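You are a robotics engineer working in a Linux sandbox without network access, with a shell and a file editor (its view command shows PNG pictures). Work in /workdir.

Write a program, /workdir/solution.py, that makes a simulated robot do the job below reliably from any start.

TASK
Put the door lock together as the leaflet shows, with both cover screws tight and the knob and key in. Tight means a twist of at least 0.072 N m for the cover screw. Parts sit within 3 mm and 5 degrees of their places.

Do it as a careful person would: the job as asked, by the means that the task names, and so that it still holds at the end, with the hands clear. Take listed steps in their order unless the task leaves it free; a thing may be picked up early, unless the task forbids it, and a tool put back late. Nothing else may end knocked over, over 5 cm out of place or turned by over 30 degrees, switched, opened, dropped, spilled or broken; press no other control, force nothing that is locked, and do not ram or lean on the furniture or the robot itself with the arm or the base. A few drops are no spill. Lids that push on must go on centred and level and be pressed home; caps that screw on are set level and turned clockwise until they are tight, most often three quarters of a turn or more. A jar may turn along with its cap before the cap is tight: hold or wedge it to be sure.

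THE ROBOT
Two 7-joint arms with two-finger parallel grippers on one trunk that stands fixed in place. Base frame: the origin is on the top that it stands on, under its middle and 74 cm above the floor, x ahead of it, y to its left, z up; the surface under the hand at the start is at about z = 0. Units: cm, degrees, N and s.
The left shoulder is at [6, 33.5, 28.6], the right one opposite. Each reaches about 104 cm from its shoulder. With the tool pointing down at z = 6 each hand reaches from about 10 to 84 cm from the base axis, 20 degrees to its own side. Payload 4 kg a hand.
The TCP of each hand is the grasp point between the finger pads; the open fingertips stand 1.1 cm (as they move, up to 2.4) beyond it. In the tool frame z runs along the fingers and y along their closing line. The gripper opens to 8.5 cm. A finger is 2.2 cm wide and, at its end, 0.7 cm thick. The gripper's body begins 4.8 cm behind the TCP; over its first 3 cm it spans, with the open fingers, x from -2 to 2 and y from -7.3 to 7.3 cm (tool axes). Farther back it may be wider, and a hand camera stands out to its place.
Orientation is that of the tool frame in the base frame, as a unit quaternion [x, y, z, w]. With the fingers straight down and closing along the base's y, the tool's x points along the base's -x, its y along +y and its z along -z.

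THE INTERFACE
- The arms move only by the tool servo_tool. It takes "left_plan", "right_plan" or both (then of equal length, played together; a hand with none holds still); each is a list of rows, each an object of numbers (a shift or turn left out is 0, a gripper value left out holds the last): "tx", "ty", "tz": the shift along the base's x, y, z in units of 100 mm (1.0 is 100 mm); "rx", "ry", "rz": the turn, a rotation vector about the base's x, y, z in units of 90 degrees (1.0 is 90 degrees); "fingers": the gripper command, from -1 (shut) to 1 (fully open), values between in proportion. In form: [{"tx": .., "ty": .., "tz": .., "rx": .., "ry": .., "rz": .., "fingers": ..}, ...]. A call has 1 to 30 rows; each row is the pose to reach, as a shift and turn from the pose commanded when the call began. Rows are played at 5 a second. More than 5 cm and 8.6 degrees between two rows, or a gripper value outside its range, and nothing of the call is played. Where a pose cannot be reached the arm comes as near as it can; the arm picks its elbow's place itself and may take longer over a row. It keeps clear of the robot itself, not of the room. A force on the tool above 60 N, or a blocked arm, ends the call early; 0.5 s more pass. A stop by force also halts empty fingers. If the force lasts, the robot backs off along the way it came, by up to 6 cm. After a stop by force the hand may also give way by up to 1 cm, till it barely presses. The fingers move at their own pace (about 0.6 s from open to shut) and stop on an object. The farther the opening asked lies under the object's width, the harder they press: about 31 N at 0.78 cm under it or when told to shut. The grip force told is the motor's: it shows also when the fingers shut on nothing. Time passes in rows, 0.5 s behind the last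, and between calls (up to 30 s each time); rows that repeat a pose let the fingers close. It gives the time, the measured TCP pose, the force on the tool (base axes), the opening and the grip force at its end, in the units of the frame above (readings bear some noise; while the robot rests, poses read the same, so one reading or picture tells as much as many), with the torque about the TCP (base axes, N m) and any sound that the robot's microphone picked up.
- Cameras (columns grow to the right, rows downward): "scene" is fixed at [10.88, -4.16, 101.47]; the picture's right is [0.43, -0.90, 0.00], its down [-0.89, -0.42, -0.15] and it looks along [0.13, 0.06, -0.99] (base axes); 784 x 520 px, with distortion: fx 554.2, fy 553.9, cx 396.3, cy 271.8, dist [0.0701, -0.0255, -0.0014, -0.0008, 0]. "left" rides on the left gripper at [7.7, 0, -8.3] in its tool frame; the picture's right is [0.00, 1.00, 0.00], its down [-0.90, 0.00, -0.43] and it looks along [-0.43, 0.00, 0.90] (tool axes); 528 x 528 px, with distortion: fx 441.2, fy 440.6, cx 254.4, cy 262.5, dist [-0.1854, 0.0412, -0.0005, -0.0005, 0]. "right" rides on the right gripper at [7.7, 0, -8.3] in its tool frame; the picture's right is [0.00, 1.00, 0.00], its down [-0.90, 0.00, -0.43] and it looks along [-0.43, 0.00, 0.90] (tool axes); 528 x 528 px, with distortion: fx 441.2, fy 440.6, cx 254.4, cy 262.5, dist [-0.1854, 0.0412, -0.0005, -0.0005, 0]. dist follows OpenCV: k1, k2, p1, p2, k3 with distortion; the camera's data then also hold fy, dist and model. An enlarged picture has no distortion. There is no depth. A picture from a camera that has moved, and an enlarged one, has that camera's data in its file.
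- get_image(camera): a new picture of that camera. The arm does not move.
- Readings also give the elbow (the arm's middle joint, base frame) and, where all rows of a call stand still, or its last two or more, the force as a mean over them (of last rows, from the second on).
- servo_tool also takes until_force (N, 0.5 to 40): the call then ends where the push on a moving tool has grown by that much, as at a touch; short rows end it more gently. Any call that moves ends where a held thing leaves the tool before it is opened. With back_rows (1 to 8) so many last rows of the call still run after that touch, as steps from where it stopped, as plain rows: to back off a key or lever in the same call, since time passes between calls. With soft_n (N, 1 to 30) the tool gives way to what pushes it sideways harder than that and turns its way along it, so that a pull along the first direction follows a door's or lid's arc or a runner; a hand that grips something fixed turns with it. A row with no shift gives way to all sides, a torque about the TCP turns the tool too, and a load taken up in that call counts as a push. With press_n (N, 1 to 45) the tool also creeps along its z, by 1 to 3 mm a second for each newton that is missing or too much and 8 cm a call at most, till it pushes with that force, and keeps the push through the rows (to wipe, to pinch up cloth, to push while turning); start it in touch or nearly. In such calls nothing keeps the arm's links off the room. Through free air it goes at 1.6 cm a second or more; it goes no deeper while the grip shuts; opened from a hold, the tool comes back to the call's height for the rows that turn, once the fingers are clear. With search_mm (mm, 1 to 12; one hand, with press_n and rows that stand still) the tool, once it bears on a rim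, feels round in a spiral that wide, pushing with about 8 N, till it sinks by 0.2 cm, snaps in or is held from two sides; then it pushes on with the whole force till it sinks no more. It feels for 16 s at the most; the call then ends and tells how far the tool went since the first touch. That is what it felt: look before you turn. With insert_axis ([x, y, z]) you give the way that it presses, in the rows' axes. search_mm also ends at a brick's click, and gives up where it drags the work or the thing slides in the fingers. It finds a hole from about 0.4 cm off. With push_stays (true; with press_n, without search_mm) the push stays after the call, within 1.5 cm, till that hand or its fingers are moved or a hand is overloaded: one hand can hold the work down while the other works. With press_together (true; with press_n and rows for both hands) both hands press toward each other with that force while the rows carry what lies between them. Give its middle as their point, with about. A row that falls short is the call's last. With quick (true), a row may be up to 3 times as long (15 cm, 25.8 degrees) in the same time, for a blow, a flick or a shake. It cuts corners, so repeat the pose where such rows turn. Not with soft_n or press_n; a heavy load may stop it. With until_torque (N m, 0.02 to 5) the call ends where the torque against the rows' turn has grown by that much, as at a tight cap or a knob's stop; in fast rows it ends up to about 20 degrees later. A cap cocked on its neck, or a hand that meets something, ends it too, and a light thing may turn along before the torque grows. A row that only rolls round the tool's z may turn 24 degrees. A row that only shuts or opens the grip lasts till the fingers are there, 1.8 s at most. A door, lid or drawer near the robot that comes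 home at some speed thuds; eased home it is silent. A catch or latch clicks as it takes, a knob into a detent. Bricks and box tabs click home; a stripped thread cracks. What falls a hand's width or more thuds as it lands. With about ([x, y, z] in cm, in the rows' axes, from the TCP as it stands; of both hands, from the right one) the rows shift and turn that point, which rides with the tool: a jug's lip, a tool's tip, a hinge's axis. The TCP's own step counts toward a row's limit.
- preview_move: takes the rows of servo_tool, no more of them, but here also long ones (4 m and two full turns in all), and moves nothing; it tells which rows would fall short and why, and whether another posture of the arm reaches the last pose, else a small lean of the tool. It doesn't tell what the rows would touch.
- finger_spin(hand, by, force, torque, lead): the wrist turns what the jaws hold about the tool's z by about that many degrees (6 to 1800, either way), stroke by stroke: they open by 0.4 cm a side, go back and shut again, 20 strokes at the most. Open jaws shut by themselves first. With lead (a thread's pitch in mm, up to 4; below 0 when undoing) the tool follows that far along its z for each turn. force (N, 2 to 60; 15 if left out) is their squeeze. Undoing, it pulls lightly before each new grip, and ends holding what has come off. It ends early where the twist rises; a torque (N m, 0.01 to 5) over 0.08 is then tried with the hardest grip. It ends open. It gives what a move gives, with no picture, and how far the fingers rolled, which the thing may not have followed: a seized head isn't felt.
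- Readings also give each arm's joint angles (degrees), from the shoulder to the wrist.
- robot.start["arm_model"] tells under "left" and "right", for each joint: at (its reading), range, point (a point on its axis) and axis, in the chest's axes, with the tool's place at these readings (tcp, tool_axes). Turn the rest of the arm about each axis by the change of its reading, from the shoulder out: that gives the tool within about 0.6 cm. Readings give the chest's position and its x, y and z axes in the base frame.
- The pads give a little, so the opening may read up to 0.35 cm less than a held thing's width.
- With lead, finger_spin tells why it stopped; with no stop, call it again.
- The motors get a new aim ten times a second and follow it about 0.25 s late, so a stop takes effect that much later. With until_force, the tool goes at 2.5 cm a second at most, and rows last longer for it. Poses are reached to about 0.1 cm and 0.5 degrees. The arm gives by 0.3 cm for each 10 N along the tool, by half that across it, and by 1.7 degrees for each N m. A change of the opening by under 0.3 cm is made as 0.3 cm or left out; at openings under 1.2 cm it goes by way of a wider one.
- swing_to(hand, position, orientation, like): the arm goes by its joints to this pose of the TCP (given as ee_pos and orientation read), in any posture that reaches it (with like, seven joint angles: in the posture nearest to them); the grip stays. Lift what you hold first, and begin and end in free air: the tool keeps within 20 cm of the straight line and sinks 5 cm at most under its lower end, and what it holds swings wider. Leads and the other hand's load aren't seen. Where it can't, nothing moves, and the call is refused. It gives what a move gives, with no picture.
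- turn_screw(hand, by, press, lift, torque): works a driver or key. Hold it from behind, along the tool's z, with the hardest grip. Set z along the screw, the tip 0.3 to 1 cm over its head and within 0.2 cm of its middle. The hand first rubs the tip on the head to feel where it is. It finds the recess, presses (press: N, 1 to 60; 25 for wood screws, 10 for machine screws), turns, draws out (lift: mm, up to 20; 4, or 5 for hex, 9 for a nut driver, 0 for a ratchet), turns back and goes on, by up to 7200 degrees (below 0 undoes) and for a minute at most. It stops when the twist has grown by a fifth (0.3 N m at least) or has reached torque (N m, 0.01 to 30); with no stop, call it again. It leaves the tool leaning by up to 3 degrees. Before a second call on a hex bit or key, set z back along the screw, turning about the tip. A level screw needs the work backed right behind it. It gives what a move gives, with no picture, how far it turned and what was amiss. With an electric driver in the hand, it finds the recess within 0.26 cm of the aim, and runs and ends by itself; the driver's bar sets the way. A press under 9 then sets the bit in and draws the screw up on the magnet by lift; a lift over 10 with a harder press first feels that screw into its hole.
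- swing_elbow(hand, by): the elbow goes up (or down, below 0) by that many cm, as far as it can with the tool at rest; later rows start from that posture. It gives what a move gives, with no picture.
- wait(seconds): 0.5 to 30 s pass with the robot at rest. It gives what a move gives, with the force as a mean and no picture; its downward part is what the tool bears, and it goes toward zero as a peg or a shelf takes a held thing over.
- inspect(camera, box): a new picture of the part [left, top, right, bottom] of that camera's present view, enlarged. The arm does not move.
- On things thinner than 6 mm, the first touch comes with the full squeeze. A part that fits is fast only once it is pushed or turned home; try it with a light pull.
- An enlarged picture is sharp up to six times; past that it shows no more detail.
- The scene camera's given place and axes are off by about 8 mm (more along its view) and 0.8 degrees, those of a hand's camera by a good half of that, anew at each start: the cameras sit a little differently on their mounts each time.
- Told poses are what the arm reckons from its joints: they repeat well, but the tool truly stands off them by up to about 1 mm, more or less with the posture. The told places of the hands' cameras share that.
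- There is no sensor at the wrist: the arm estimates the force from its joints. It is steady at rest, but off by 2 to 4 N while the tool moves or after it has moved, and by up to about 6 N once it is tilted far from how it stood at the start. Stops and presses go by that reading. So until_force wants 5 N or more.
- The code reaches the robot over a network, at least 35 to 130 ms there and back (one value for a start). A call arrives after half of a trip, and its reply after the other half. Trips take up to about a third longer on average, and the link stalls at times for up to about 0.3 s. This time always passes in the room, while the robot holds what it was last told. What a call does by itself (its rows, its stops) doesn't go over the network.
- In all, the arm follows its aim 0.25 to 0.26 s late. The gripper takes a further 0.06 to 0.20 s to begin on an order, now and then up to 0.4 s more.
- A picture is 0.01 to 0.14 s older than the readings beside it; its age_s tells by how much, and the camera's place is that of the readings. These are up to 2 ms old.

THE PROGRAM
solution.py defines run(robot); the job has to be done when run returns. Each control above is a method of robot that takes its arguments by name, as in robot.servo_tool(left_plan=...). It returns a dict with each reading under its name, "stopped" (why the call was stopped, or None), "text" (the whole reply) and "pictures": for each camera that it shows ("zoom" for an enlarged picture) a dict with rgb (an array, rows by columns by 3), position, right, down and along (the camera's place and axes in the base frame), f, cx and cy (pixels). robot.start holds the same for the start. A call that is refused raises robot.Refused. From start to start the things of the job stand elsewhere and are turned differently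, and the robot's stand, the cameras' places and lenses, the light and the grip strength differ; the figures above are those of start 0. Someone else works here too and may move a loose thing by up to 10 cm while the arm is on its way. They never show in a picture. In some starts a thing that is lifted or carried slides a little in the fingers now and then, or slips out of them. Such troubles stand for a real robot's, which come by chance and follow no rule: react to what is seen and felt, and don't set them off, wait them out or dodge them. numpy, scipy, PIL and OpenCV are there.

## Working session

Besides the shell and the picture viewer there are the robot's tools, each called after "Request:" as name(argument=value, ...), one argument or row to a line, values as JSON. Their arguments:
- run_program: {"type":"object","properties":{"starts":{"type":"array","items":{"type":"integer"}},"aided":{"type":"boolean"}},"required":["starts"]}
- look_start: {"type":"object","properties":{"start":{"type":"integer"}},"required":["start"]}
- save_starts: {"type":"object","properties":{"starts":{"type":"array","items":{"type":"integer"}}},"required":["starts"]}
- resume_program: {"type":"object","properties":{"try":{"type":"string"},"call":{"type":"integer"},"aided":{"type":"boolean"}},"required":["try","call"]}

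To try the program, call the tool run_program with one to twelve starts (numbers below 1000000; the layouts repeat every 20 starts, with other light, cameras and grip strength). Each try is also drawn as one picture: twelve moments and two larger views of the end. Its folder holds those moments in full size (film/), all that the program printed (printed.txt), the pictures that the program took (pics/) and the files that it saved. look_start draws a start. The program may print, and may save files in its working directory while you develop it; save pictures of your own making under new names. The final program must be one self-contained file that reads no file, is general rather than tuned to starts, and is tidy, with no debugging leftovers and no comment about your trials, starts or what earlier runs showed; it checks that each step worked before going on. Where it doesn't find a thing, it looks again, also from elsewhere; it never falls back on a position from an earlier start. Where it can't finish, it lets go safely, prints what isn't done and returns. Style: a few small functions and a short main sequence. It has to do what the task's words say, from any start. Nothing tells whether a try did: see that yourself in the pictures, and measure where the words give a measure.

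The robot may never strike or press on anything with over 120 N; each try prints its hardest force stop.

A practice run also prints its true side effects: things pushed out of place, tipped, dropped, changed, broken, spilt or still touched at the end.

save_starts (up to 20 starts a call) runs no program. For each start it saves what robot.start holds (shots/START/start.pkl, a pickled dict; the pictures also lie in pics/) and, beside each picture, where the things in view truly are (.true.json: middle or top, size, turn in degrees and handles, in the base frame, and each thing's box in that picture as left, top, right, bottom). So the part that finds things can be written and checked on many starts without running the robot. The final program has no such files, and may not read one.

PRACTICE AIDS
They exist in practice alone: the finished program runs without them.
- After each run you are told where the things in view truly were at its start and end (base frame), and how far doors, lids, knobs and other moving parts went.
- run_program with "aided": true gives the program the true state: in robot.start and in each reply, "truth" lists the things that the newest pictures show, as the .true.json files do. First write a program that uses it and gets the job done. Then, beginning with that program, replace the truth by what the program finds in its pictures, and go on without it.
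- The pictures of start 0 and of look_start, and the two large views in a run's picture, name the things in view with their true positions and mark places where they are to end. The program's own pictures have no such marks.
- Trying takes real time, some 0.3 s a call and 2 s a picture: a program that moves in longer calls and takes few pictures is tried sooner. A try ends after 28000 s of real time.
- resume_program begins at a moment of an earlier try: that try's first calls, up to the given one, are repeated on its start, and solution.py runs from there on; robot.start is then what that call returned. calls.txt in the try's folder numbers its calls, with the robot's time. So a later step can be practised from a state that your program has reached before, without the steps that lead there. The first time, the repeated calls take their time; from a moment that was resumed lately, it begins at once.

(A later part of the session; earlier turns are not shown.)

Request:
run_program(
  starts=[13,14,16,17,18,19,6,11],
  aided=true,
)

```text
start 13: the program ran to its end; ended at 1079 s after 534 calls; force stops 0; side effects: none; picture: runs/043_start13/film.png
truly, at the start (base frame, cm): dead bolt middle [14.1, 11.6, 1.3], turned -92.0 degrees; lock lever middle [21.0, 31.2, 2.0], turned -90.0 degrees; lock lever middle [27.2, 31.2, 2.0], turned -90.0 degrees; lock lever middle [33.4, 31.2, 2.0], turned -90.0 degrees; latch follower middle [28.9, 21.9, 2.2], turned 171.0 degrees; spring latch middle [27.8, 37.1, 1.9], turned 179.0 degrees; lock cover middle [23.0, -21.0, 2.9], turned -90.0 degrees; door knob middle [40.9, -10.3, 4.8], turned -47.0 degrees; door key middle [42.7, 2.5, 4.8], turned -90.0 degrees; cover screw middle [36.1, -25.3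, 1.3], turned 79.0 degrees; cover screw middle [44.1, -19.2, 1.3], turned -9.0 degrees; electric cross screwdriver middle [41.9, -26.5, 16.9], turned -90.0 degrees; way bar (green end pushed in: it drives in; red: o middle [41.4, -26.5, 11.8], slid to 0.5 (shut -0.5, open 0.5); tool block middle [42.0, -26.5, 4.5], turned -90.0 degrees; lock leaflet middle [59.0, -1.4, 13.3], turned -90.0 degrees; lock work board middle [31.5, -1.5, 2.3], turned -90.0 degrees
truly, at the end (base frame, cm): dead bolt middle [26.5, 2.6, 2.3], turned -90.0 degrees; latch follower middle [31.4, -4.2, 2.3], turned -90.0 degrees; spring latch middle [31.3, 0.8, 2.3], turned -90.0 degrees; lock cover middle [29.0, -1.4, 4.0], turned -90.0 degrees; door knob middle [40.9, -10.3, 4.8], turned -47.0 degrees; door key middle [42.7, 2.5, 4.8], turned -90.0 degrees; cover screw middle [37.1, -25.6, 1.3], turned 14.0 degrees; cover screw middle [44.1, -19.2, 1.3], turned -9.0 degrees; electric cross screwdriver middle [41.9, -26.4, 16.9], turned -90.0 degrees; way bar (green end pushed in: it drives in; red: o middle [41.4, -26.4, 11.8], slid to 0.5 (shut -0.5, open 0.5); tool block middle [42.0, -26.5, 4.5], turned -90.0 degrees; cross screwdriver middle [29.0, -36.5, 2.5], turned 0.0 degrees; washing tub middle [43.5, -57.5, 5.0], turned -90.0 degrees; lock case middle [28.9, -1.5, 2.5], turned -90.0 degrees; orange gym shorts middle [44.5, -59.1, 4.1], its own corners (two of the hem, then the upper outer ends) [[48.2, -61.3, 0.6], [47.4, -53.1, 0.6], [47.0, -51.6, 3.2], [55.6, -60.2, 1.9]], the middle of its top edge [45.9, -52.1, 7.6], 17% lying open; lock leaflet middle [59.0, -1.4, 13.3], turned -90.0 degrees
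truly, parts that move: way bar (green end pushed in: it drives in; red: o slides from -5 (shut) to 5 (open) mm: 5 at the start, 5 to 5 on the way, 5 at the end; electric cross screwdriver shaft turns from 0 (shut) to 360 (open) degrees: -0 at the start, -0 to -0 on the way, -0 at the end
unfinished screw1 Unfinished('the screw 1 could not be picked up')

start 14: the program ran to its end; ended at 1120 s after 588 calls; force stops 0; side effects: none; picture: runs/043_start14/film.png
truly, at the start (base frame, cm): dead bolt middle [19.0, 1.3, 1.6], turned 66.0 degrees; lock lever middle [26.0, 16.2, 2.0], turned -90.0 degrees; lock lever middle [32.2, 16.2, 2.0], turned -90.0 degrees; lock lever middle [38.4, 16.2, 2.0], turned -90.0 degrees; latch follower middle [34.8, 7.3, 2.2], turned -46.0 degrees; spring latch middle [47.5, 3.5, 1.9], turned -90.0 degrees; lock cover middle [28.0, -36.0, 2.9], turned -90.0 degrees; door knob middle [46.7, -25.8, 4.8], turned 77.0 degrees; door key middle [47.7, -12.5, 4.8], turned -90.0 degrees; cover screw middle [51.6, -15.0, 1.3], turned 2.0 degrees; cover screw middle [53.2, -4.7, 0.3], turned 35.0 degrees; electric cross screwdriver middle [46.9, -41.5, 16.9], turned -90.0 degrees; way bar (green end pushed in: it drives in; red: o middle [46.4, -41.5, 11.8], slid to 0.5 (shut -0.5, open 0.5); lock leaflet middle [64.3, -19.4, 13.3], turned -90.0 degrees; electric cross screwdriver shaft middle [47.0, -41.5, 6.5], turned to 0.0 degrees (shut 0.0, open 360.0); tool block middle [47.0, -41.5, 4.5], turned -90.0 degrees
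truly, at the end (base frame, cm): dead bolt middle [31.6, -12.4, 2.3], turned -91.0 degrees; latch follower middle [36.3, -19.3, 2.3], turned -91.0 degrees; spring latch middle [36.5, -14.2, 2.3], turned -91.0 degrees; lock cover middle [34.0, -16.5, 4.0], turned -91.0 degrees; door knob middle [36.3, -19.2, 5.2], turned 89.0 degrees; door key middle [34.4, -14.7, 4.7], turned -93.0 degrees; cover screw middle [30.9, -22.3, 2.8], turned 148.0 degrees; cover screw middle [34.1, -12.0, 2.8], turned 3.0 degrees; cross screwdriver middle [34.0, -51.5, 2.5], turned 0.0 degrees; electric cross screwdriver middle [46.4, -41.7, 16.9], turned -92.0 degrees; way bar (green end pushed in: it drives in; red: o middle [46.0, -41.7, 11.8], slid to 0.5 (shut -0.5, open 0.5); washing tub middle [48.5, -72.5, 5.0], turned -90.0 degrees; orange gym shorts middle [49.5, -74.1, 4.1], its own corners (two of the hem, then the upper outer ends) [[53.2, -76.3, 0.6], [52.4, -68.1, 0.6], [52.0, -66.6, 3.2], [60.6, -75.2, 1.9]], the middle of its top edge [50.9, -67.1, 7.6], 17% lying open; tool block middle [46.7, -41.8, 4.5], turned -91.0 degrees
truly, parts that move: way bar (green end pushed in: it drives in; red: o slides from -5 (shut) to 5 (open) mm: 5 at the start, 5 to 5 on the way, 5 at the end; electric cross screwdriver shaft turns from 0 (shut) to 360 (open) degrees: 0 at the start, -4665 to 0.1 on the way, -4665 at the end
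all done

start 16: the program ran to its end; ended at 819 s after 513 calls; force stops 0; side effects: none; picture: runs/043_start16/film.png
truly, at the start (base frame, cm): dead bolt middle [18.6, 14.0, 1.9], turned 101.0 degrees; lock lever middle [21.0, 26.2, 2.0], turned -90.0 degrees; lock lever middle [27.2, 26.2, 2.0], turned -90.0 degrees; lock lever middle [33.4, 26.2, 2.0], turned -90.0 degrees; latch follower middle [35.1, 19.5, 2.2], turned 81.0 degrees; spring latch middle [35.0, 35.9, 1.6], turned -137.0 degrees; lock cover middle [23.0, -26.0, 2.9], turned -90.0 degrees; door knob middle [44.4, -20.6, 4.8], turned -23.0 degrees; door key middle [42.7, -2.5, 4.8], turned -90.0 degrees; cover screw middle [38.6, 0.5, 1.3], turned -63.0 degrees; cover screw middle [33.4, -32.6, 1.3], turned -116.0 degrees; electric cross screwdriver middle [41.9, -31.5, 16.9], turned -90.0 degrees; way bar (green end pushed in: it drives in; red: o middle [41.4, -31.5, 11.8], slid to 0.5 (shut -0.5, open 0.5); tool block middle [42.0, -31.5, 4.5], turned -90.0 degrees; lock leaflet middle [58.7, -6.5, 13.3], turned -90.0 degrees; cross screwdriver middle [29.0, -41.5, 2.5], turned 0.0 degrees
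truly, at the end (base frame, cm): dead bolt middle [26.7, -2.3, 2.3], turned -91.0 degrees; lock lever middle [26.7, -4.8, 2.6], turned -91.0 degrees; latch follower middle [31.4, -9.3, 2.3], turned -91.0 degrees; spring latch middle [31.4, -4.2, 2.3], turned -91.0 degrees; lock cover middle [29.0, -6.4, 4.0], turned -91.0 degrees; door knob middle [31.4, -9.2, 5.2], turned -1.0 degrees; door key middle [29.4, -4.6, 4.7], turned -90.0 degrees; cover screw middle [29.1, -2.0, 2.8], turned 144.0 degrees; orange gym shorts middle [44.5, -64.1, 4.1], its own corners (two of the hem, then the upper outer ends) [[48.2, -66.3, 0.6], [47.4, -58.1, 0.6], [47.0, -56.6, 3.2], [55.6, -65.2, 1.9]], the middle of its top edge [45.9, -57.1, 7.6], 17% lying open; washing tub middle [43.5, -62.5, 5.0], turned -90.0 degrees; cross screwdriver middle [29.0, -41.5, 2.5], turned 0.0 degrees; electric cross screwdriver middle [41.4, -31.5, 16.9], turned -92.0 degrees; way bar (green end pushed in: it drives in; red: o middle [41.0, -31.5, 11.8], slid to 0.5 (shut -0.5, open 0.5)
truly, parts that move: way bar (green end pushed in: it drives in; red: o slides from -5 (shut) to 5 (open) mm: 5 at the start, 5 to 5 on the way, 5 at the end; electric cross screwdriver shaft turns from 0 (shut) to 360 (open) degrees: -0 at the start, -4717.7 to 0.1 on the way, -4717.6 at the end
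all done

start 17: the program ran to its end; ended at 741 s after 476 calls; force stops 0; side effects: none; picture: runs/043_start17/film.png
truly, at the start (base frame, cm): dead bolt middle [25.9, 11.2, 1.9], turned 132.0 degrees; lock lever middle [26.0, 21.2, 2.0], turned -90.0 degrees; lock lever middle [32.2, 21.2, 2.0], turned -90.0 degrees; lock lever middle [38.4, 21.2, 2.0], turned -90.0 degrees; latch follower middle [42.8, 12.5, 2.2], turned 15.0 degrees; spring latch middle [49.5, 21.7, 1.9], turned 23.0 degrees; lock cover middle [28.0, -31.0, 2.9], turned -90.0 degrees; door knob middle [49.5, -21.3, 4.8], turned -121.0 degrees; door key middle [47.7, -7.5, 4.8], turned -90.0 degrees; cover screw middle [36.8, -38.2, 1.3], turned 179.0 degrees; cover screw middle [41.5, -19.9, 1.3], turned 98.0 degrees; electric cross screwdriver middle [46.9, -36.5, 16.9], turned -90.0 degrees; way bar (green end pushed in: it drives in; red: o middle [46.4, -36.5, 11.8], slid to 0.5 (shut -0.5, open 0.5); electric cross screwdriver shaft middle [47.0, -36.5, 6.5], turned to -0.0 degrees (shut 0.0, open 360.0); tool block middle [47.0, -36.5, 4.5], turned -90.0 degrees; lock leaflet middle [63.7, -11.5, 13.3], turned -90.0 degrees
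truly, at the end (base frame, cm): dead bolt middle [31.7, -7.3, 2.3], turned -91.0 degrees; lock lever middle [31.7, -9.8, 2.6], turned -92.0 degrees; lock lever middle [31.7, -9.8, 2.3], turned -91.0 degrees; lock lever middle [31.7, -9.8, 2.0], turned -92.0 degrees; latch follower middle [36.4, -14.2, 2.3], turned -91.0 degrees; spring latch middle [36.5, -9.1, 2.3], turned -91.0 degrees; lock cover middle [34.0, -11.4, 4.0], turned -91.0 degrees; door knob middle [36.3, -14.1, 5.2], turned -91.0 degrees; door key middle [34.4, -9.6, 4.7], turned -90.0 degrees; cover screw middle [30.9, -17.2, 2.8], turned -163.0 degrees; cover screw middle [34.1, -7.0, 2.8], turned -2.0 degrees; cross screwdriver middle [34.0, -46.5, 2.5], turned 0.0 degrees; washing tub middle [48.5, -67.5, 5.0], turned -90.0 degrees; orange gym shorts middle [49.5, -69.1, 4.1], its own corners (two of the hem, then the upper outer ends) [[53.2, -71.3, 0.6], [52.4, -63.1, 0.6], [52.0, -61.6, 3.2], [60.6, -70.2, 1.9]], the middle of its top edge [50.9, -62.1, 7.6], 17% lying open; electric cross screwdriver middle [46.5, -36.5, 16.9], turned -92.0 degrees; way bar (green end pushed in: it drives in; red: o middle [46.1, -36.5, 11.8], slid to 0.5 (shut -0.5, open 0.5)
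truly, parts that move: way bar (green end pushed in: it drives in; red: o slides from -5 (shut) to 5 (open) mm: 5 at the start, 5 to 5 on the way, 5 at the end; electric cross screwdriver shaft turns from 0 (shut) to 360 (open) degrees: -0 at the start, -4687.8 to 0.1 on the way, -4687.8 at the end
all done

start 18: the program ran to its end; ended at 733 s after 493 calls; force stops 0; side effects: none; picture: runs/043_start18/film.png
truly, at the start (base frame, cm): dead bolt middle [21.7, 15.7, 1.9], turned 88.0 degrees; lock lever middle [26.0, 26.1, 2.0], turned -90.0 degrees; lock lever middle [32.2, 26.1, 2.0], turned -90.0 degrees; lock lever middle [38.4, 26.1, 2.0], turned -90.0 degrees; latch follower middle [33.0, 19.5, 2.2], turned -70.0 degrees; spring latch middle [36.9, 14.8, 1.9], turned 0.0 degrees; lock cover middle [28.0, -26.0, 2.9], turned -90.0 degrees; door knob middle [47.1, 5.6, 4.8], turned 152.0 degrees; door key middle [47.7, -2.5, 4.8], turned -90.0 degrees; cover screw middle [43.9, -1.5, 1.3], turned 18.0 degrees; cover screw middle [42.4, -14.9, 1.3], turned 122.0 degrees; electric cross screwdriver middle [46.9, -31.5, 16.9], turned -90.0 degrees; way bar (green end pushed in: it drives in; red: o middle [46.4, -31.5, 11.8], slid to 0.5 (shut -0.5, open 0.5); electric cross screwdriver shaft middle [47.0, -31.5, 6.5], turned to 0.0 degrees (shut 0.0, open 360.0); tool block middle [47.0, -31.5, 4.5], turned -90.0 degrees; lock leaflet middle [63.7, -6.5, 13.3], turned -90.0 degrees
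truly, at the end (base frame, cm): dead bolt middle [31.7, -2.3, 2.3], turned -91.0 degrees; lock lever middle [31.7, -4.8, 2.6], turned -90.0 degrees; latch follower middle [36.3, -9.3, 2.3], turned -92.0 degrees; spring latch middle [36.5, -4.3, 2.3], turned -91.0 degrees; lock cover middle [34.0, -6.4, 4.0], turned -91.0 degrees; door knob middle [36.3, -9.2, 5.2], turned 178.0 degrees; door key middle [34.3, -4.7, 4.7], turned -92.0 degrees; cover screw middle [34.1, -2.0, 2.8], turned -143.0 degrees; cover screw middle [30.9, -12.2, 2.8], turned 4.0 degrees; orange gym shorts middle [49.5, -64.1, 4.1], its own corners (two of the hem, then the upper outer ends) [[53.2, -66.3, 0.6], [52.4, -58.1, 0.6], [52.0, -56.6, 3.2], [60.6, -65.2, 1.9]], the middle of its top edge [50.9, -57.1, 7.6], 17% lying open; washing tub middle [48.5, -62.5, 5.0], turned -90.0 degrees; cross screwdriver middle [34.0, -41.5, 2.5], turned 0.0 degrees; electric cross screwdriver middle [46.4, -31.7, 16.9], turned -92.0 degrees; way bar (green end pushed in: it drives in; red: o middle [45.8, -31.6, 11.9], slid to 0.5 (shut -0.5, open 0.5)
truly, parts that move: way bar (green end pushed in: it drives in; red: o slides from -5 (shut) to 5 (open) mm: 5 at the start, 5 to 5 on the way, 5 at the end; electric cross screwdriver shaft turns from 0 (shut) to 360 (open) degrees: 0 at the start, -5052.8 to 0 on the way, -5052.8 at the end
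all done

start 19: the program ran to its end; ended at 771 s after 539 calls; force stops 0; side effects: none; picture: runs/043_start19/film.png
truly, at the start (base frame, cm): dead bolt middle [10.9, 8.4, 0.9], turned -103.0 degrees; lock lever middle [21.0, 31.2, 2.0], turned -90.0 degrees; lock lever middle [27.2, 31.2, 2.0], turned -90.0 degrees; lock lever middle [33.4, 31.2, 2.0], turned -90.0 degrees; latch follower middle [41.8, 31.9, 2.2], turned 12.0 degrees; spring latch middle [38.0, 18.4, 1.9], turned 94.0 degrees; lock cover middle [23.0, -21.0, 2.9], turned -90.0 degrees; door knob middle [40.5, -14.3, 4.8], turned 48.0 degrees; door key middle [42.7, 2.5, 4.8], turned -90.0 degrees; cover screw middle [46.8, -3.8, 1.3], turned 7.0 degrees; cover screw middle [31.6, 11.0, 1.3], turned -75.0 degrees; electric cross screwdriver middle [41.9, -26.5, 16.9], turned -90.0 degrees; way bar (green end pushed in: it drives in; red: o middle [41.4, -26.5, 11.8], slid to 0.5 (shut -0.5, open 0.5); lock case middle [29.0, -1.5, 2.5], turned -90.0 degrees; lock work board middle [31.5, -1.5, 2.3], turned -90.0 degrees; lock leaflet middle [58.7, -1.5, 13.3], turned -90.0 degrees
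truly, at the end (base frame, cm): dead bolt middle [26.5, 2.5, 2.3], turned -90.0 degrees; latch follower middle [31.4, -4.3, 2.3], turned -89.0 degrees; spring latch middle [31.3, 0.7, 2.3], turned -89.0 degrees; lock cover middle [29.0, -1.5, 4.0], turned -89.0 degrees; door knob middle [40.5, -14.3, 4.8], turned 48.0 degrees; door key middle [42.7, 2.5, 4.8], turned -90.0 degrees; cover screw middle [46.8, -3.7, 1.3], turned 61.0 degrees; cover screw middle [28.9, 3.0, 3.3], turned -130.0 degrees; electric cross screwdriver middle [41.9, -26.4, 16.9], turned -90.0 degrees; way bar (green end pushed in: it drives in; red: o middle [41.4, -26.4, 11.8], slid to 0.5 (shut -0.5, open 0.5); orange gym shorts middle [44.5, -59.1, 4.1], its own corners (two of the hem, then the upper outer ends) [[48.2, -61.3, 0.6], [47.4, -53.1, 0.6], [47.0, -51.6, 3.2], [55.6, -60.2, 1.9]], the middle of its top edge [45.9, -52.1, 7.6], 17% lying open; washing tub middle [43.5, -57.5, 5.0], turned -90.0 degrees; electric cross screwdriver shaft middle [42.0, -26.5, 6.5], turned to -0.0 degrees (shut 0.0, open 360.0); tool block middle [42.0, -26.5, 4.5], turned -90.0 degrees; cross screwdriver middle [29.0, -36.5, 2.5], turned 0.0 degrees
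truly, parts that move: way bar (green end pushed in: it drives in; red: o slides from -5 (shut) to 5 (open) mm: 5 at the start, 5 to 5 on the way, 5 at the end; electric cross screwdriver shaft turns from 0 (shut) to 360 (open) degrees: -0 at the start, -0 to -0 on the way, -0 at the end
unfinished screw2 Unfinished('the screw 2 was not found')

start 6: the program ran to its end; ended at 850 s after 554 calls; force stops 0; side effects: none; picture: runs/043_start6/film.png
truly, at the start (base frame, cm): dead bolt middle [21.5, 12.3, 1.9], turned 177.0 degrees; lock lever middle [26.0, 26.2, 2.0], turned -90.0 degrees; lock lever middle [32.2, 26.2, 2.0], turned -90.0 degrees; lock lever middle [38.4, 26.2, 2.0], turned -90.0 degrees; latch follower middle [38.6, 17.0, 2.2], turned -39.0 degrees; spring latch middle [47.2, 14.2, 1.9], turned -73.0 degrees; lock cover middle [28.0, -26.0, 2.9], turned -90.0 degrees; door knob middle [45.5, -15.6, 4.8], turned -5.0 degrees; door key middle [47.7, -2.5, 4.8], turned -90.0 degrees; cover screw middle [48.5, -22.8, 1.3], turned -79.0 degrees; cover screw middle [51.7, -0.6, 1.3], turned 41.0 degrees; electric cross screwdriver middle [46.9, -31.5, 16.9], turned -90.0 degrees; way bar (green end pushed in: it drives in; red: o middle [46.4, -31.5, 11.8], slid to 0.5 (shut -0.5, open 0.5); lock leaflet middle [63.7, -6.5, 13.3], turned -90.0 degrees; lock work board middle [36.5, -6.5, 2.3], turned -90.0 degrees; lock case middle [34.0, -6.5, 2.5], turned -90.0 degrees
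truly, at the end (base frame, cm): dead bolt middle [31.7, -2.3, 2.3], turned -91.0 degrees; lock lever middle [31.6, -4.8, 2.6], turned -91.0 degrees; latch follower middle [36.4, -9.2, 2.3], turned -92.0 degrees; spring latch middle [36.4, -4.2, 2.3], turned -91.0 degrees; lock cover middle [34.1, -6.4, 4.0], turned -92.0 degrees; door knob middle [36.4, -9.1, 5.1], turned -2.0 degrees; door key middle [34.4, -4.7, 4.7], turned -92.0 degrees; cover screw middle [30.9, -12.2, 2.8], turned 14.0 degrees; cover screw middle [34.1, -2.0, 2.8], turned -151.0 degrees; orange gym shorts middle [49.5, -64.1, 4.1], its own corners (two of the hem, then the upper outer ends) [[53.2, -66.3, 0.6], [52.4, -58.1, 0.6], [52.0, -56.6, 3.2], [60.6, -65.2, 1.9]], the middle of its top edge [50.9, -57.1, 7.6], 17% lying open; washing tub middle [48.5, -62.5, 5.0], turned -90.0 degrees; cross screwdriver middle [34.0, -41.5, 2.5], turned 0.0 degrees; electric cross screwdriver middle [46.2, -31.7, 16.9], turned -92.0 degrees; way bar (green end pushed in: it drives in; red: o middle [45.7, -31.7, 11.8], slid to 0.5 (shut -0.5, open 0.5)
truly, parts that move: way bar (green end pushed in: it drives in; red: o slides from -5 (shut) to 5 (open) mm: 5 at the start, 5 to 5 on the way, 5 at the end; electric cross screwdriver shaft turns from 0 (shut) to 360 (open) degrees: -0 at the start, -4818.6 to -0 on the way, -4818.6 at the end
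all done

start 11: the program ran to its end; ended at 998 s after 651 calls; force stops 0; side effects: none; picture: runs/043_start11/film.png
truly, at the start (base frame, cm): dead bolt middle [22.6, 19.3, 1.9], turned -160.0 degrees; lock lever middle [26.0, 31.2, 2.0], turned -90.0 degrees; lock lever middle [32.2, 31.2, 2.0], turned -90.0 degrees; lock lever middle [38.4, 31.2, 2.0], turned -90.0 degrees; latch follower middle [47.2, 35.7, 2.2], turned 37.0 degrees; spring latch middle [44.3, 22.8, 1.9], turned -157.0 degrees; lock cover middle [28.0, -21.0, 2.9], turned -90.0 degrees; door knob middle [47.5, -6.0, 5.1], turned -90.0 degrees; door key middle [47.7, 2.5, 4.8], turned -90.0 degrees; cover screw middle [51.5, -11.3, 1.3], turned -62.0 degrees; cover screw middle [35.3, 10.2, 1.3], turned -52.0 degrees; electric cross screwdriver middle [46.9, -26.5, 16.9], turned -90.0 degrees; lock case middle [34.0, -1.5, 2.5], turned -90.0 degrees; lock work board middle [36.5, -1.5, 2.3], turned -90.0 degrees; way bar (green end pushed in: it drives in; red: o middle [46.4, -26.5, 11.8], slid to 0.5 (shut -0.5, open 0.5); lock leaflet middle [64.2, -13.2, 13.3], turned -90.0 degrees
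truly, at the end (base frame, cm): dead bolt middle [31.6, 2.8, 2.3], turned -90.0 degrees; latch follower middle [36.4, -4.2, 2.3], turned -91.0 degrees; spring latch middle [36.5, 0.8, 2.3], turned -90.0 degrees; lock cover middle [34.0, -1.4, 4.0], turned -92.0 degrees; door knob middle [47.5, -6.0, 5.1], turned -90.0 degrees; door key middle [47.8, 2.5, 4.8], turned -89.0 degrees; cover screw middle [30.9, -7.2, 3.3], turned 156.0 degrees; electric cross screwdriver middle [46.9, -26.4, 16.9], turned -90.0 degrees; way bar (green end pushed in: it drives in; red: o middle [46.4, -26.4, 11.8], slid to 0.5 (shut -0.5, open 0.5); orange gym shorts middle [49.5, -59.1, 4.1], its own corners (two of the hem, then the upper outer ends) [[53.2, -61.3, 0.6], [52.4, -53.1, 0.6], [52.0, -51.6, 3.2], [60.6, -60.2, 1.9]], the middle of its top edge [50.9, -52.1, 7.6], 17% lying open; washing tub middle [48.5, -57.5, 5.0], turned -90.0 degrees; electric cross screwdriver shaft middle [47.0, -26.5, 6.5], turned to -0.0 degrees (shut 0.0, open 360.0); cross screwdriver middle [34.0, -36.5, 2.5], turned 0.0 degrees; tool block middle [47.0, -26.5, 4.5], turned -90.0 degrees
truly, parts that move: way bar (green end pushed in: it drives in; red: o slides from -5 (shut) to 5 (open) mm: 5 at the start, 5 to 5 on the way, 5 at the end; electric cross screwdriver shaft turns from 0 (shut) to 360 (open) degrees: -0 at the start, -0 to -0 on the way, -0 at the end
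unfinished tightening Unfinished('the driver was not found')
```

```bash
cd /workdir; python3 sm.py runs/043_*
```

```text
043_start11 651 fin:N14 dea lev1 lev2 lev3 fol lat:s5 cov:p2D1N6 scr1:p3f1s7l1N3 scr2:p2s2 FAIL tig:f1N108
043_start13 534 fin:N10 dea:p2s27D1 lev1 lev2 lev3 fol:p2f1D1N3 lat:s1 cov:s1 FAIL scr1:D1N13
043_start14 584 fin:N7 dea lev1 lev2 lev3 fol lat cov scr1:p2f4s2l1N10 scr2:p3f1s2l1 tig:s2 kno key
043_start16 509 fin:N19 dea lev1 lev2 lev3 fol:f1N1 lat:p2f1s11 cov scr1:s1l1 scr2:p2s2 tig:s9 kno key
043_start17 472 fin:N24 dea:s1 lev1 lev2 lev3 fol lat cov scr1:p2s1 scr2:p2s2 tig:s5 kno key:s1
043_start18 489 fin:N5 dea:s1 lev1 lev2 lev3 fol lat:s10 cov scr1:s4l1 scr2:p2s2l1 tig:s18 kno key:s1
043_start19 539 fin:N3 dea:p2s39 lev1 lev2 lev3 fol:s1 lat cov scr1:f3s2l1N2 FAIL scr2:f1N20
043_start6 550 fin:N11 dea lev1 lev2 lev3 fol lat cov:s1 scr1:p2s4l3 scr2:p3f2s1N1 tig:s4 kno key
```

```bash
cd /workdir; ls; ls runs | tail -12; wc -l dev/[a-z]_*.py; python3 sm.py runs/043_*
```

```text
__pycache__
build.sh
call.txt
dev
drops.txt
last.txt
mont.py
part.txt
pics
pk.py
rect.py
resume.txt
runs
seed.txt
shots
sm.py
solution.py
start0
tmp
vf.py
039_start7
040_start8
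041_start8
042_start8
043_start11
043_start13
043_start14
043_start16
043_start17
043_start18
043_start19
043_start6
  208 dev/a_geom.py
  236 dev/b_vision.py
  191 dev/c_shapes.py
  191 dev/d_arm.py
  160 dev/e_parts.py
  118 dev/f_bench.py
  255 dev/g_finding.py
  150 dev/h_handling.py
  192 dev/i_moves.py
  163 dev/j_steps.py
   25 dev/z_main.py
 1889 total
043_start11 651 fin:N14 dea lev1 lev2 lev3 fol lat:s5 cov:p2D1N6 scr1:p3f1s7l1N3 scr2:p2s2 FAIL tig:f1N108
043_start13 534 fin:N10 dea:p2s27D1 lev1 lev2 lev3 fol:p2f1D1N3 lat:s1 cov:s1 FAIL scr1:D1N13
043_start14 584 fin:N7 dea lev1 lev2 lev3 fol lat cov scr1:p2f4s2l1N10 scr2:p3f1s2l1 tig:s2 kno key
043_start16 509 fin:N19 dea lev1 lev2 lev3 fol:f1N1 lat:p2f1s11 cov scr1:s1l1 scr2:p2s2 tig:s9 kno key
043_start17 472 fin:N24 dea:s1 lev1 lev2 lev3 fol lat cov scr1:p2s1 scr2:p2s2 tig:s5 kno key:s1
043_start18 489 fin:N5 dea:s1 lev1 lev2 lev3 fol lat:s10 cov scr1:s4l1 scr2:p2s2l1 tig:s18 kno key:s1
043_start19 539 fin:N3 dea:p2s39 lev1 lev2 lev3 fol:s1 lat cov scr1:f3s2l1N2 FAIL scr2:f1N20
043_start6 550 fin:N11 dea lev1 lev2 lev3 fol lat cov:s1 scr1:p2s4l3 scr2:p3f2s1N1 tig:s4 kno key
```

```bash
cd /workdir; cat dev/j_steps.py dev/z_main.py
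```

```text
# ---------------------------------------------------------------- the steps of the job

SCREW_LENGTH, DRIVEN_TIP = 2.2, 3.12


def places_around(bench, spot, turn=0):
    """Where to look from for a part last seen at this spot, with another order for each turn."""
    near = spot[:2] + np.roll([(0, 0), *circle(0, 0, 6, 3)], -turn, axis=0)
    return [*near[:3], bench.case.middle[:2], *np.roll(LOOKOUTS, -turn, axis=0)]


def clear_around(bench, part):
    """Puts the knob in its holder if it stands close to the part, and tells whether it did."""
    knob = bench.parts["knob"]
    if (part is knob or knob.frame is None or norm(knob.middle - part.middle) > 12
            or is_at(bench, knob, knob.home) or is_at(bench, knob, knob.seat)):
        return False
    seat, knob.seat = knob.seat, knob.home
    fit(bench, knob)
    knob.seat = seat
    return True


def take(bench, part):
    """Finds the part and picks it up; returns the move that it is picked up for."""
    lookouts = LOOKOUTS
    for attempt in range(10):
        if part.frame is None:
            look_for(bench, part, lookouts)
        lookouts = places_around(bench, part.middle, attempt)
        move = next_move(bench, part)
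        if (not move or attempt > 2) and clear_around(bench, part):
            continue
        if not move:
            if part.name.startswith("lever") and (move := next_drag(bench, part)):
                drag(bench, part, move)
            part.frame = None
            continue
        bench.work_with(move.hand)
        if part.hides_lock:
            bench.travel(move.hand, raised(bench.case.pose @ move.goal @ inv(part.pose) @ move.tool(part.pose), 2))
            register(bench, move.hand)
        if pick(bench, part, move):
            return move
    raise Unfinished(f"the {part.name} could not be picked up")


def find_fallen(bench, hand):
    """Finds the part that has left the hand: in its seat, if it fell there, or else wherever it lies."""
    part, seat = hand.load, bench.case.pose @ hand.load.seat
    spot, over_seat = part.middle, norm((part.pose - seat)[:2, 3]) < 2
    let_go(bench, hand, hand.hold.width + ROOM_TO_GRIP, 2)
    part.frame = None
    if over_seat:
        part.pose = look_closely(bench, hand, part, seat)
    if part.frame is None:
        look_for(bench, part, places_around(bench, spot))


def find_square(bench, hand):
    """Measures, over the bare board, how the square spindle of the held knob is turned."""
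    knob, spindle = hand.load, spindle_shape()
    for x, y in ((0, 14), (-4, 20), (4, 12)):
        goal = best_goal(bench, hand, [pose((x, y, 4), yaw) for yaw in range(0, 360, 30)])
        bench.bring(hand, tool_for(bench, hand, goal))
        measure(bench, hand)
        view = View(hand.picture(carry(knob.pose, spindle.skin), 0.6), hand.mount)
        found, share = best_fit(locate(spindle, view, [knob.pose], 0.6, range(turn, turn + 15, 3), LYING)
                                for turn in range(0, 90, 15))
        if share > 0.55:
            knob.pose = knob.pose @ pose(yaw=heading((inv(knob.pose) @ found)[:, 0]))
            return


def check_seat(bench, hand, part):
    """Looks where the part lies that has just been let go; if it is not clearly in its seat, looks again."""
    expected = part.frame
    register(bench, hand)
    part.pose, share = examine(bench, hand, part, bench.case.pose @ expected, 0.5)
    if share < SEEN or not is_at(bench, part, part.seat):
        part.frame = None
        part.pose = look_closely(bench, hand, part, bench.case.pose @ expected)


def deliver(bench, move):
    """Brings the held part to its seat. If it does not go in, it is laid back, to be taken in another way."""
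    hand, part = move.hand, move.hand.load
    origin, grip = inv(bench.case.pose) @ part.pose, hand.pose
    try:
        if part.name == "knob":
            find_square(bench, hand)
        place(bench, hand, part.goals())
        check_seat(bench, hand, part)
    except Unfinished:
        part.missed.append((hand, move.hold, grip))
        set_down(bench, hand, origin)


def fit(bench, part):
    """Brings a part to its seat, by way of a new grip if need be, and sees that it lies there."""
    for _ in range(10):
        move = take(bench, part)
        try:
            if norm((move.goal - part.seat)[:2, 3]) > 1:
                set_down(bench, move.hand, move.goal)
            else:
                deliver(bench, move)
        except Dropped:
            find_fallen(bench, move.hand)
        if part.frame is not None and is_at(bench, part, part.seat):
            part.frame = part.seat
            return
    raise Unfinished(f"the {part.name} could not be fitted")


def tighten(bench, hand, screw):
    """Runs a screw down with the driver in the hand, till the clutch lets go with the head on the cover."""
    head = best_goal(bench, hand, [screw.seat @ pose((0, 0, SCREW_LENGTH), yaw) for yaw in range(0, 360, 20)])
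    for _ in range(4):
        line_up(bench, hand, head, 0, 0, 0.6)
        tight = hand.run_driver()
        measure(bench, hand)
        down = (inv(bench.case.pose) @ hand.load.pose)[2, 3] < DRIVEN_TIP
        hand.move(raised(hand.pose, 2.5), step=1.0)
        if tight and down:
            return
    raise Unfinished(f"{screw.name} is not tight")


def drive_screws(bench):
    """Takes the driver, tightens both screws and puts it back where it stood."""
    driver = bench.parts["driver"]
    hand = take(bench, driver).hand
    stood = inv(bench.case.pose) @ driver.pose
    for name in ("screw 1", "screw 2"):
        tighten(bench, hand, bench.parts[name])
    place(bench, hand, [stood @ pose(yaw=-wrap(heading(stood[:, 0]), 90))])


def look_around(bench):
    find_case(bench)
    for hand in bench.hands:
        calibrate(bench, hand)
    bench.parts["knob"].frame = None
    survey(bench)


def put_cover_on(bench):
    fit(bench, bench.parts["cover"])
    bench.landmark = bench.parts["cover"]


def job(bench):
    """The steps in the leaflet's order: what is to be done, and the function that does it."""
    def fitting(*names):
        return [(name, functools.partial(fit, bench, bench.parts[name])) for name in names]

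    return [("finding the parts", functools.partial(look_around, bench)),
            *fitting("dead bolt", "lever 1", "lever 2", "lever 3", "follower", "latch"),
            ("cover", functools.partial(put_cover_on, bench)), *fitting("screw 1", "screw 2"),
            ("tightening", functools.partial(drive_screws, bench)), *fitting("knob", "key")]


def withdraw(bench):
    """Lays down what a hand still holds, and takes both hands away from the work."""
    for hand in bench.hands:
        with contextlib.suppress(Dropped):
            if hand.load:
                hand.creep([raised(hand.pose, bench.case.pose[2, 3] - hand.load.skin[:, 2].min() - BOARD_TOP)])
        if hand.load:
            let_go(bench, hand, hand.opening + ROOM_TO_GRIP, 5)
    for hand in bench.hands:
        bench.park(hand)


def run(robot):
    bench = Bench(robot)
    steps = job(bench)
    try:
        while steps:
            steps[0][1]()
            del steps[0]
        print("The lock is put together.")
    except (Unfinished, Dropped, robot.Refused) as trouble:
        print(f"Stopped: {trouble}. Not done: {', '.join(name for name, _ in steps)}.")
    withdraw(bench)
```

```bash
cd /workdir; cat dev/i_moves.py
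```

```text
# ---------------------------------------------------------------- picking and placing

HELD = (0.15, 0.06, 0.04, 1, 2, 1.5)
SLIPPED = (0.3, 0.1, 0.3, 6, 8, 3)
FACE_ON = (0.1, 0.1, 0.02, 0.3, 0.3, 3)


def reach_down(hand, grip, beyond):
    """Lowers the open fingers to the grip, or up to beyond it, and tells whether they got there."""
    for _ in range(2):
        hand.creep([raised(grip, -beyond)])
        if hand.pose[2, 3] < grip[2, 3] + 0.2:
            return True
    return False


def approach(bench, part, move):
    """Brings the open fingers by sight just above the part: how far above its grip, or None if that fails."""
    hand, grip = move.hand, move.tool(part.pose)
    clear = part.skin[:, 2].max() - carry(grip, gripper_shape(round(move.opening, 1)).skin)[:, 2].min() + 0.8
    if not bench.travel(hand, raised(grip, clear + 5), move.opening):
        return None
    for slack in (2.0, 0.5):
        middle, before = part.middle, part.pose
        part.pose, _ = examine(bench, hand, part, before, slack, GLIMPSED)
        if part.frame is None or norm(part.middle - middle) > 1.2 or part.turn_between(part.pose, before) > 20:
            return None
        hand.move(raised(move.tool(part.pose), clear), step=1.5)
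    return clear


def pick(bench, part, move):
    """Takes hold of the part and tells whether that worked."""
    hand, hold, planned = move.hand, move.hold, move.tool(part.pose)
    if clear := approach(bench, part, move):
        if reach_down(hand, move.tool(part.pose), 0.3 * hold.low):
            hand.set_opening(0)
            if hold.fits(hand.opening):
                hand.load, hand.hold = part, hold
                part.hand_to(hand)
                part.frame = shift(y=-carry(part.frame, hold.pinch)[1]) @ part.frame
                return True
        let_go(bench, hand, move.opening, clear)
    part.missed.append((hand, hold, planned))
    return False


def drag(bench, part, move):
    """Presses the fingertips on the part and draws it along to the move's goal."""
    hand, step = move.hand, (bench.case.pose @ move.goal - part.pose)[:2, 3]
    bench.work_with(hand)
    if clear := approach(bench, part, dataclasses.replace(move, opening=move.hold.width)):
        hand.creep([raised(move.tool(part.pose), -0.6)])
        hand.play([hand.pose] * 4 + hand.way(hand.pose, shift(*1.3 * step) @ hand.pose, 0.2), press_n=5)
        hand.move(raised(hand.pose, clear + 1), step=1.0)
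        part.missed.append((hand, move.hold, move.tool(part.pose)))


def let_go(bench, hand, opening, rise):
    if hand.load:
        hand.load.hand_to(bench.case)
        hand.load = None
    hand.set_opening(opening)
    hand.move(raised(hand.pose, rise), step=1.0)


def fit_in_fingers(hand, view):
    """The pose of the held part, which may have slid or tipped in the fingers, and the share of edges met."""
    part = hand.load
    if part.tiny:
        return locate_face_on(part.shape, view, part.pose, 0.5, range(-9, 10, 3), FACE_ON)
    pivot = hand.pose @ shift(*carry(part.frame, hand.hold.pinch))
    freedom = np.array([1, 1, 1, 1, 1, 1 if part.period == 360 else 0.05])
    found, share = best_fit(refine(part.shape, view, part.pose, HELD * freedom, reach, pivot) for reach in (0.12, 0.3))
    if share > 0.7:
        return found, share
    slides = itertools.product((-0.3, 0, 0.3), [0], (0, 0.4), (-12, 0, 12) if part.period == 360 else [0],
                               (-10, 0, 10), [0])
    starts = [pivot @ motion(slide) @ inv(pivot) @ found for slide in slides]
    slid = best_fit(refine(part.shape, view, start, SLIPPED * freedom, 0.3, pivot) for start in starts)
    return slid if slid[1] > share + 0.15 else (found, share)


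def measure(bench, hand):
    """Measures the lock and the held part from the same place."""
    part = hand.load
    if not part.hides_lock:
        register(bench, hand)
    found, share = fit_in_fingers(hand, bench.look(hand, part.skin, 0.8))
    if share > 0.4:
        part.pose = found


def tool_for(bench, hand, goal, *offset):
    """The tool's pose that has its load at this offset from a goal."""
    return bench.case.pose @ shift(*offset) @ goal @ inv(hand.load.frame)


def best_goal(bench, hand, goals):
    """The goal to which the hand brings its load most easily."""
    def cost(goal):
        tool = tool_for(bench, hand, goal)
        room = room_at(bench, hand.load, hand.hold, tool, hand.opening + ROOM_TO_LET_GO)
        return effort(hand, tool) + norm(as_six(inv(hand.pose) @ tool)[3:]) / 600 - 3 * min(room, 0.3)

    return min(goals, key=cost)


def line_up(bench, hand, goal, x, y, height):
    """Brings the load by sight to this offset from the goal."""
    for _ in range(3):
        bench.bring(hand, tool_for(bench, hand, goal, x, y, height + 1.5))
        measure(bench, hand)
        if hand.is_at(tool_for(bench, hand, goal, x, y, height + 1.5)):
            break
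    hand.move(tool_for(bench, hand, goal, x, y, height), step=0.5)
    measure(bench, hand)
    hand.move(tool_for(bench, hand, goal, x, y, height), step=0.5)


def is_at(bench, part, goal):
    """Whether the part is at this pose (case frame)."""
    goal = bench.case.pose @ goal
    off = part.middle - carry(goal, part.shape.middle)
    return norm(off[:2]) < part.play[0] and abs(off[2]) < part.play[1] and part.turn_between(goal, part.pose) < 3.5


def height_over(bench, hand, goal):
    return (hand.pose - tool_for(bench, hand, goal))[2, 3]


def tap_around(bench, hand, goal, radius):
    """Taps the load down at spots around the goal, farther out along the camera's line of sight, till it goes in."""
    centre, gaze = np.zeros(2), (inv(bench.case.pose) @ hand.pose @ hand.eye)[:2, 2]
    stretch = np.eye(2) + np.outer(gaze, gaze)
    for tap in [centre, *circle(0, 0, radius, 7)[[0, 3, 6, 2, 5, 1, 4]] @ stretch]:
        height, spot = height_over(bench, hand, goal), centre + tap
        if height < 0.08:
            break
        hand.creep([tool_for(bench, hand, goal, *spot, height + 0.3)], force=10)
        hand.creep([tool_for(bench, hand, goal, *spot, -0.15)])
        if height_over(bench, hand, goal) < height - 0.15:
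            centre = spot


def lower(bench, hand, goal, radius):
    """Lowers the load to the goal, and searches within radius for the way in where it meets something."""
    hand.creep([tool_for(bench, hand, goal, *offset) for offset in [*hand.load.way_in, (0, 0, -0.1)]])
    if not hand.load.hides_lock:
        return tap_around(bench, hand, goal, radius)
    for _ in range(3):
        if height_over(bench, hand, goal) > 0.03:
            hand.feel_in()


def entry_height(bench, part, goal, x=0.0, y=0.0, lowest=0.0):
    """How high over a goal, at this offset, the part is clear of everything."""
    return next((height for height in np.arange(lowest + 0.3, 9, 0.1)
                 if bench.clearance(part.shape, bench.case.pose @ shift(x, y, height) @ goal, [part]) > 0.2), 9)


def set_down(bench, hand, goal):
    """Lays the held part down where no fit is needed."""
    part = hand.load
    entry = entry_height(bench, part, goal)
    bench.bring(hand, tool_for(bench, hand, goal, 0, 0, entry + 1.2))
    hand.creep([tool_for(bench, hand, goal, 0, 0, -0.3 if hand.hold.rough else -0.05)])
    let_go(bench, hand, hand.opening + ROOM_TO_GRIP, entry + 5.5)
    part.pose = bench.rested(part, part.pose)


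def place(bench, hand, goals):
    """Brings the held part to one of the goals and lets go."""
    part = hand.load
    goal, (x, y, lowest) = best_goal(bench, hand, goals), [*part.way_in, (0, 0, 0)][0]
    entry = entry_height(bench, part, goal, x, y, lowest)
    for radius in (0.12, 0.2, 0.09, 0.16):
        line_up(bench, hand, goal, x, y, entry)
        room = bench.clearance(gripper_shape(round(hand.opening, 1)), tool_for(bench, hand, goal), [part])
        if part.tiny and room < -0.1:
            raise Unfinished(f"the {part.name} sits too deep in the fingers")
        aim = raised(goal, max(0.0, 0.1 - room)) if part.tiny else goal
        lower(bench, hand, aim, radius)
        measure(bench, hand)
        if is_at(bench, part, aim) and height_over(bench, hand, aim) < (0.15 if part.hides_lock or part.tiny else 0.25):
            let_go(bench, hand, hand.hold.width + ROOM_TO_LET_GO, entry + 4)
            part.pose = bench.rested(part, part.pose)
            return
        hand.move(raised(hand.pose, entry - height_over(bench, hand, goal)), step=0.5)
    raise Unfinished(f"the {part.name} does not go in")
```

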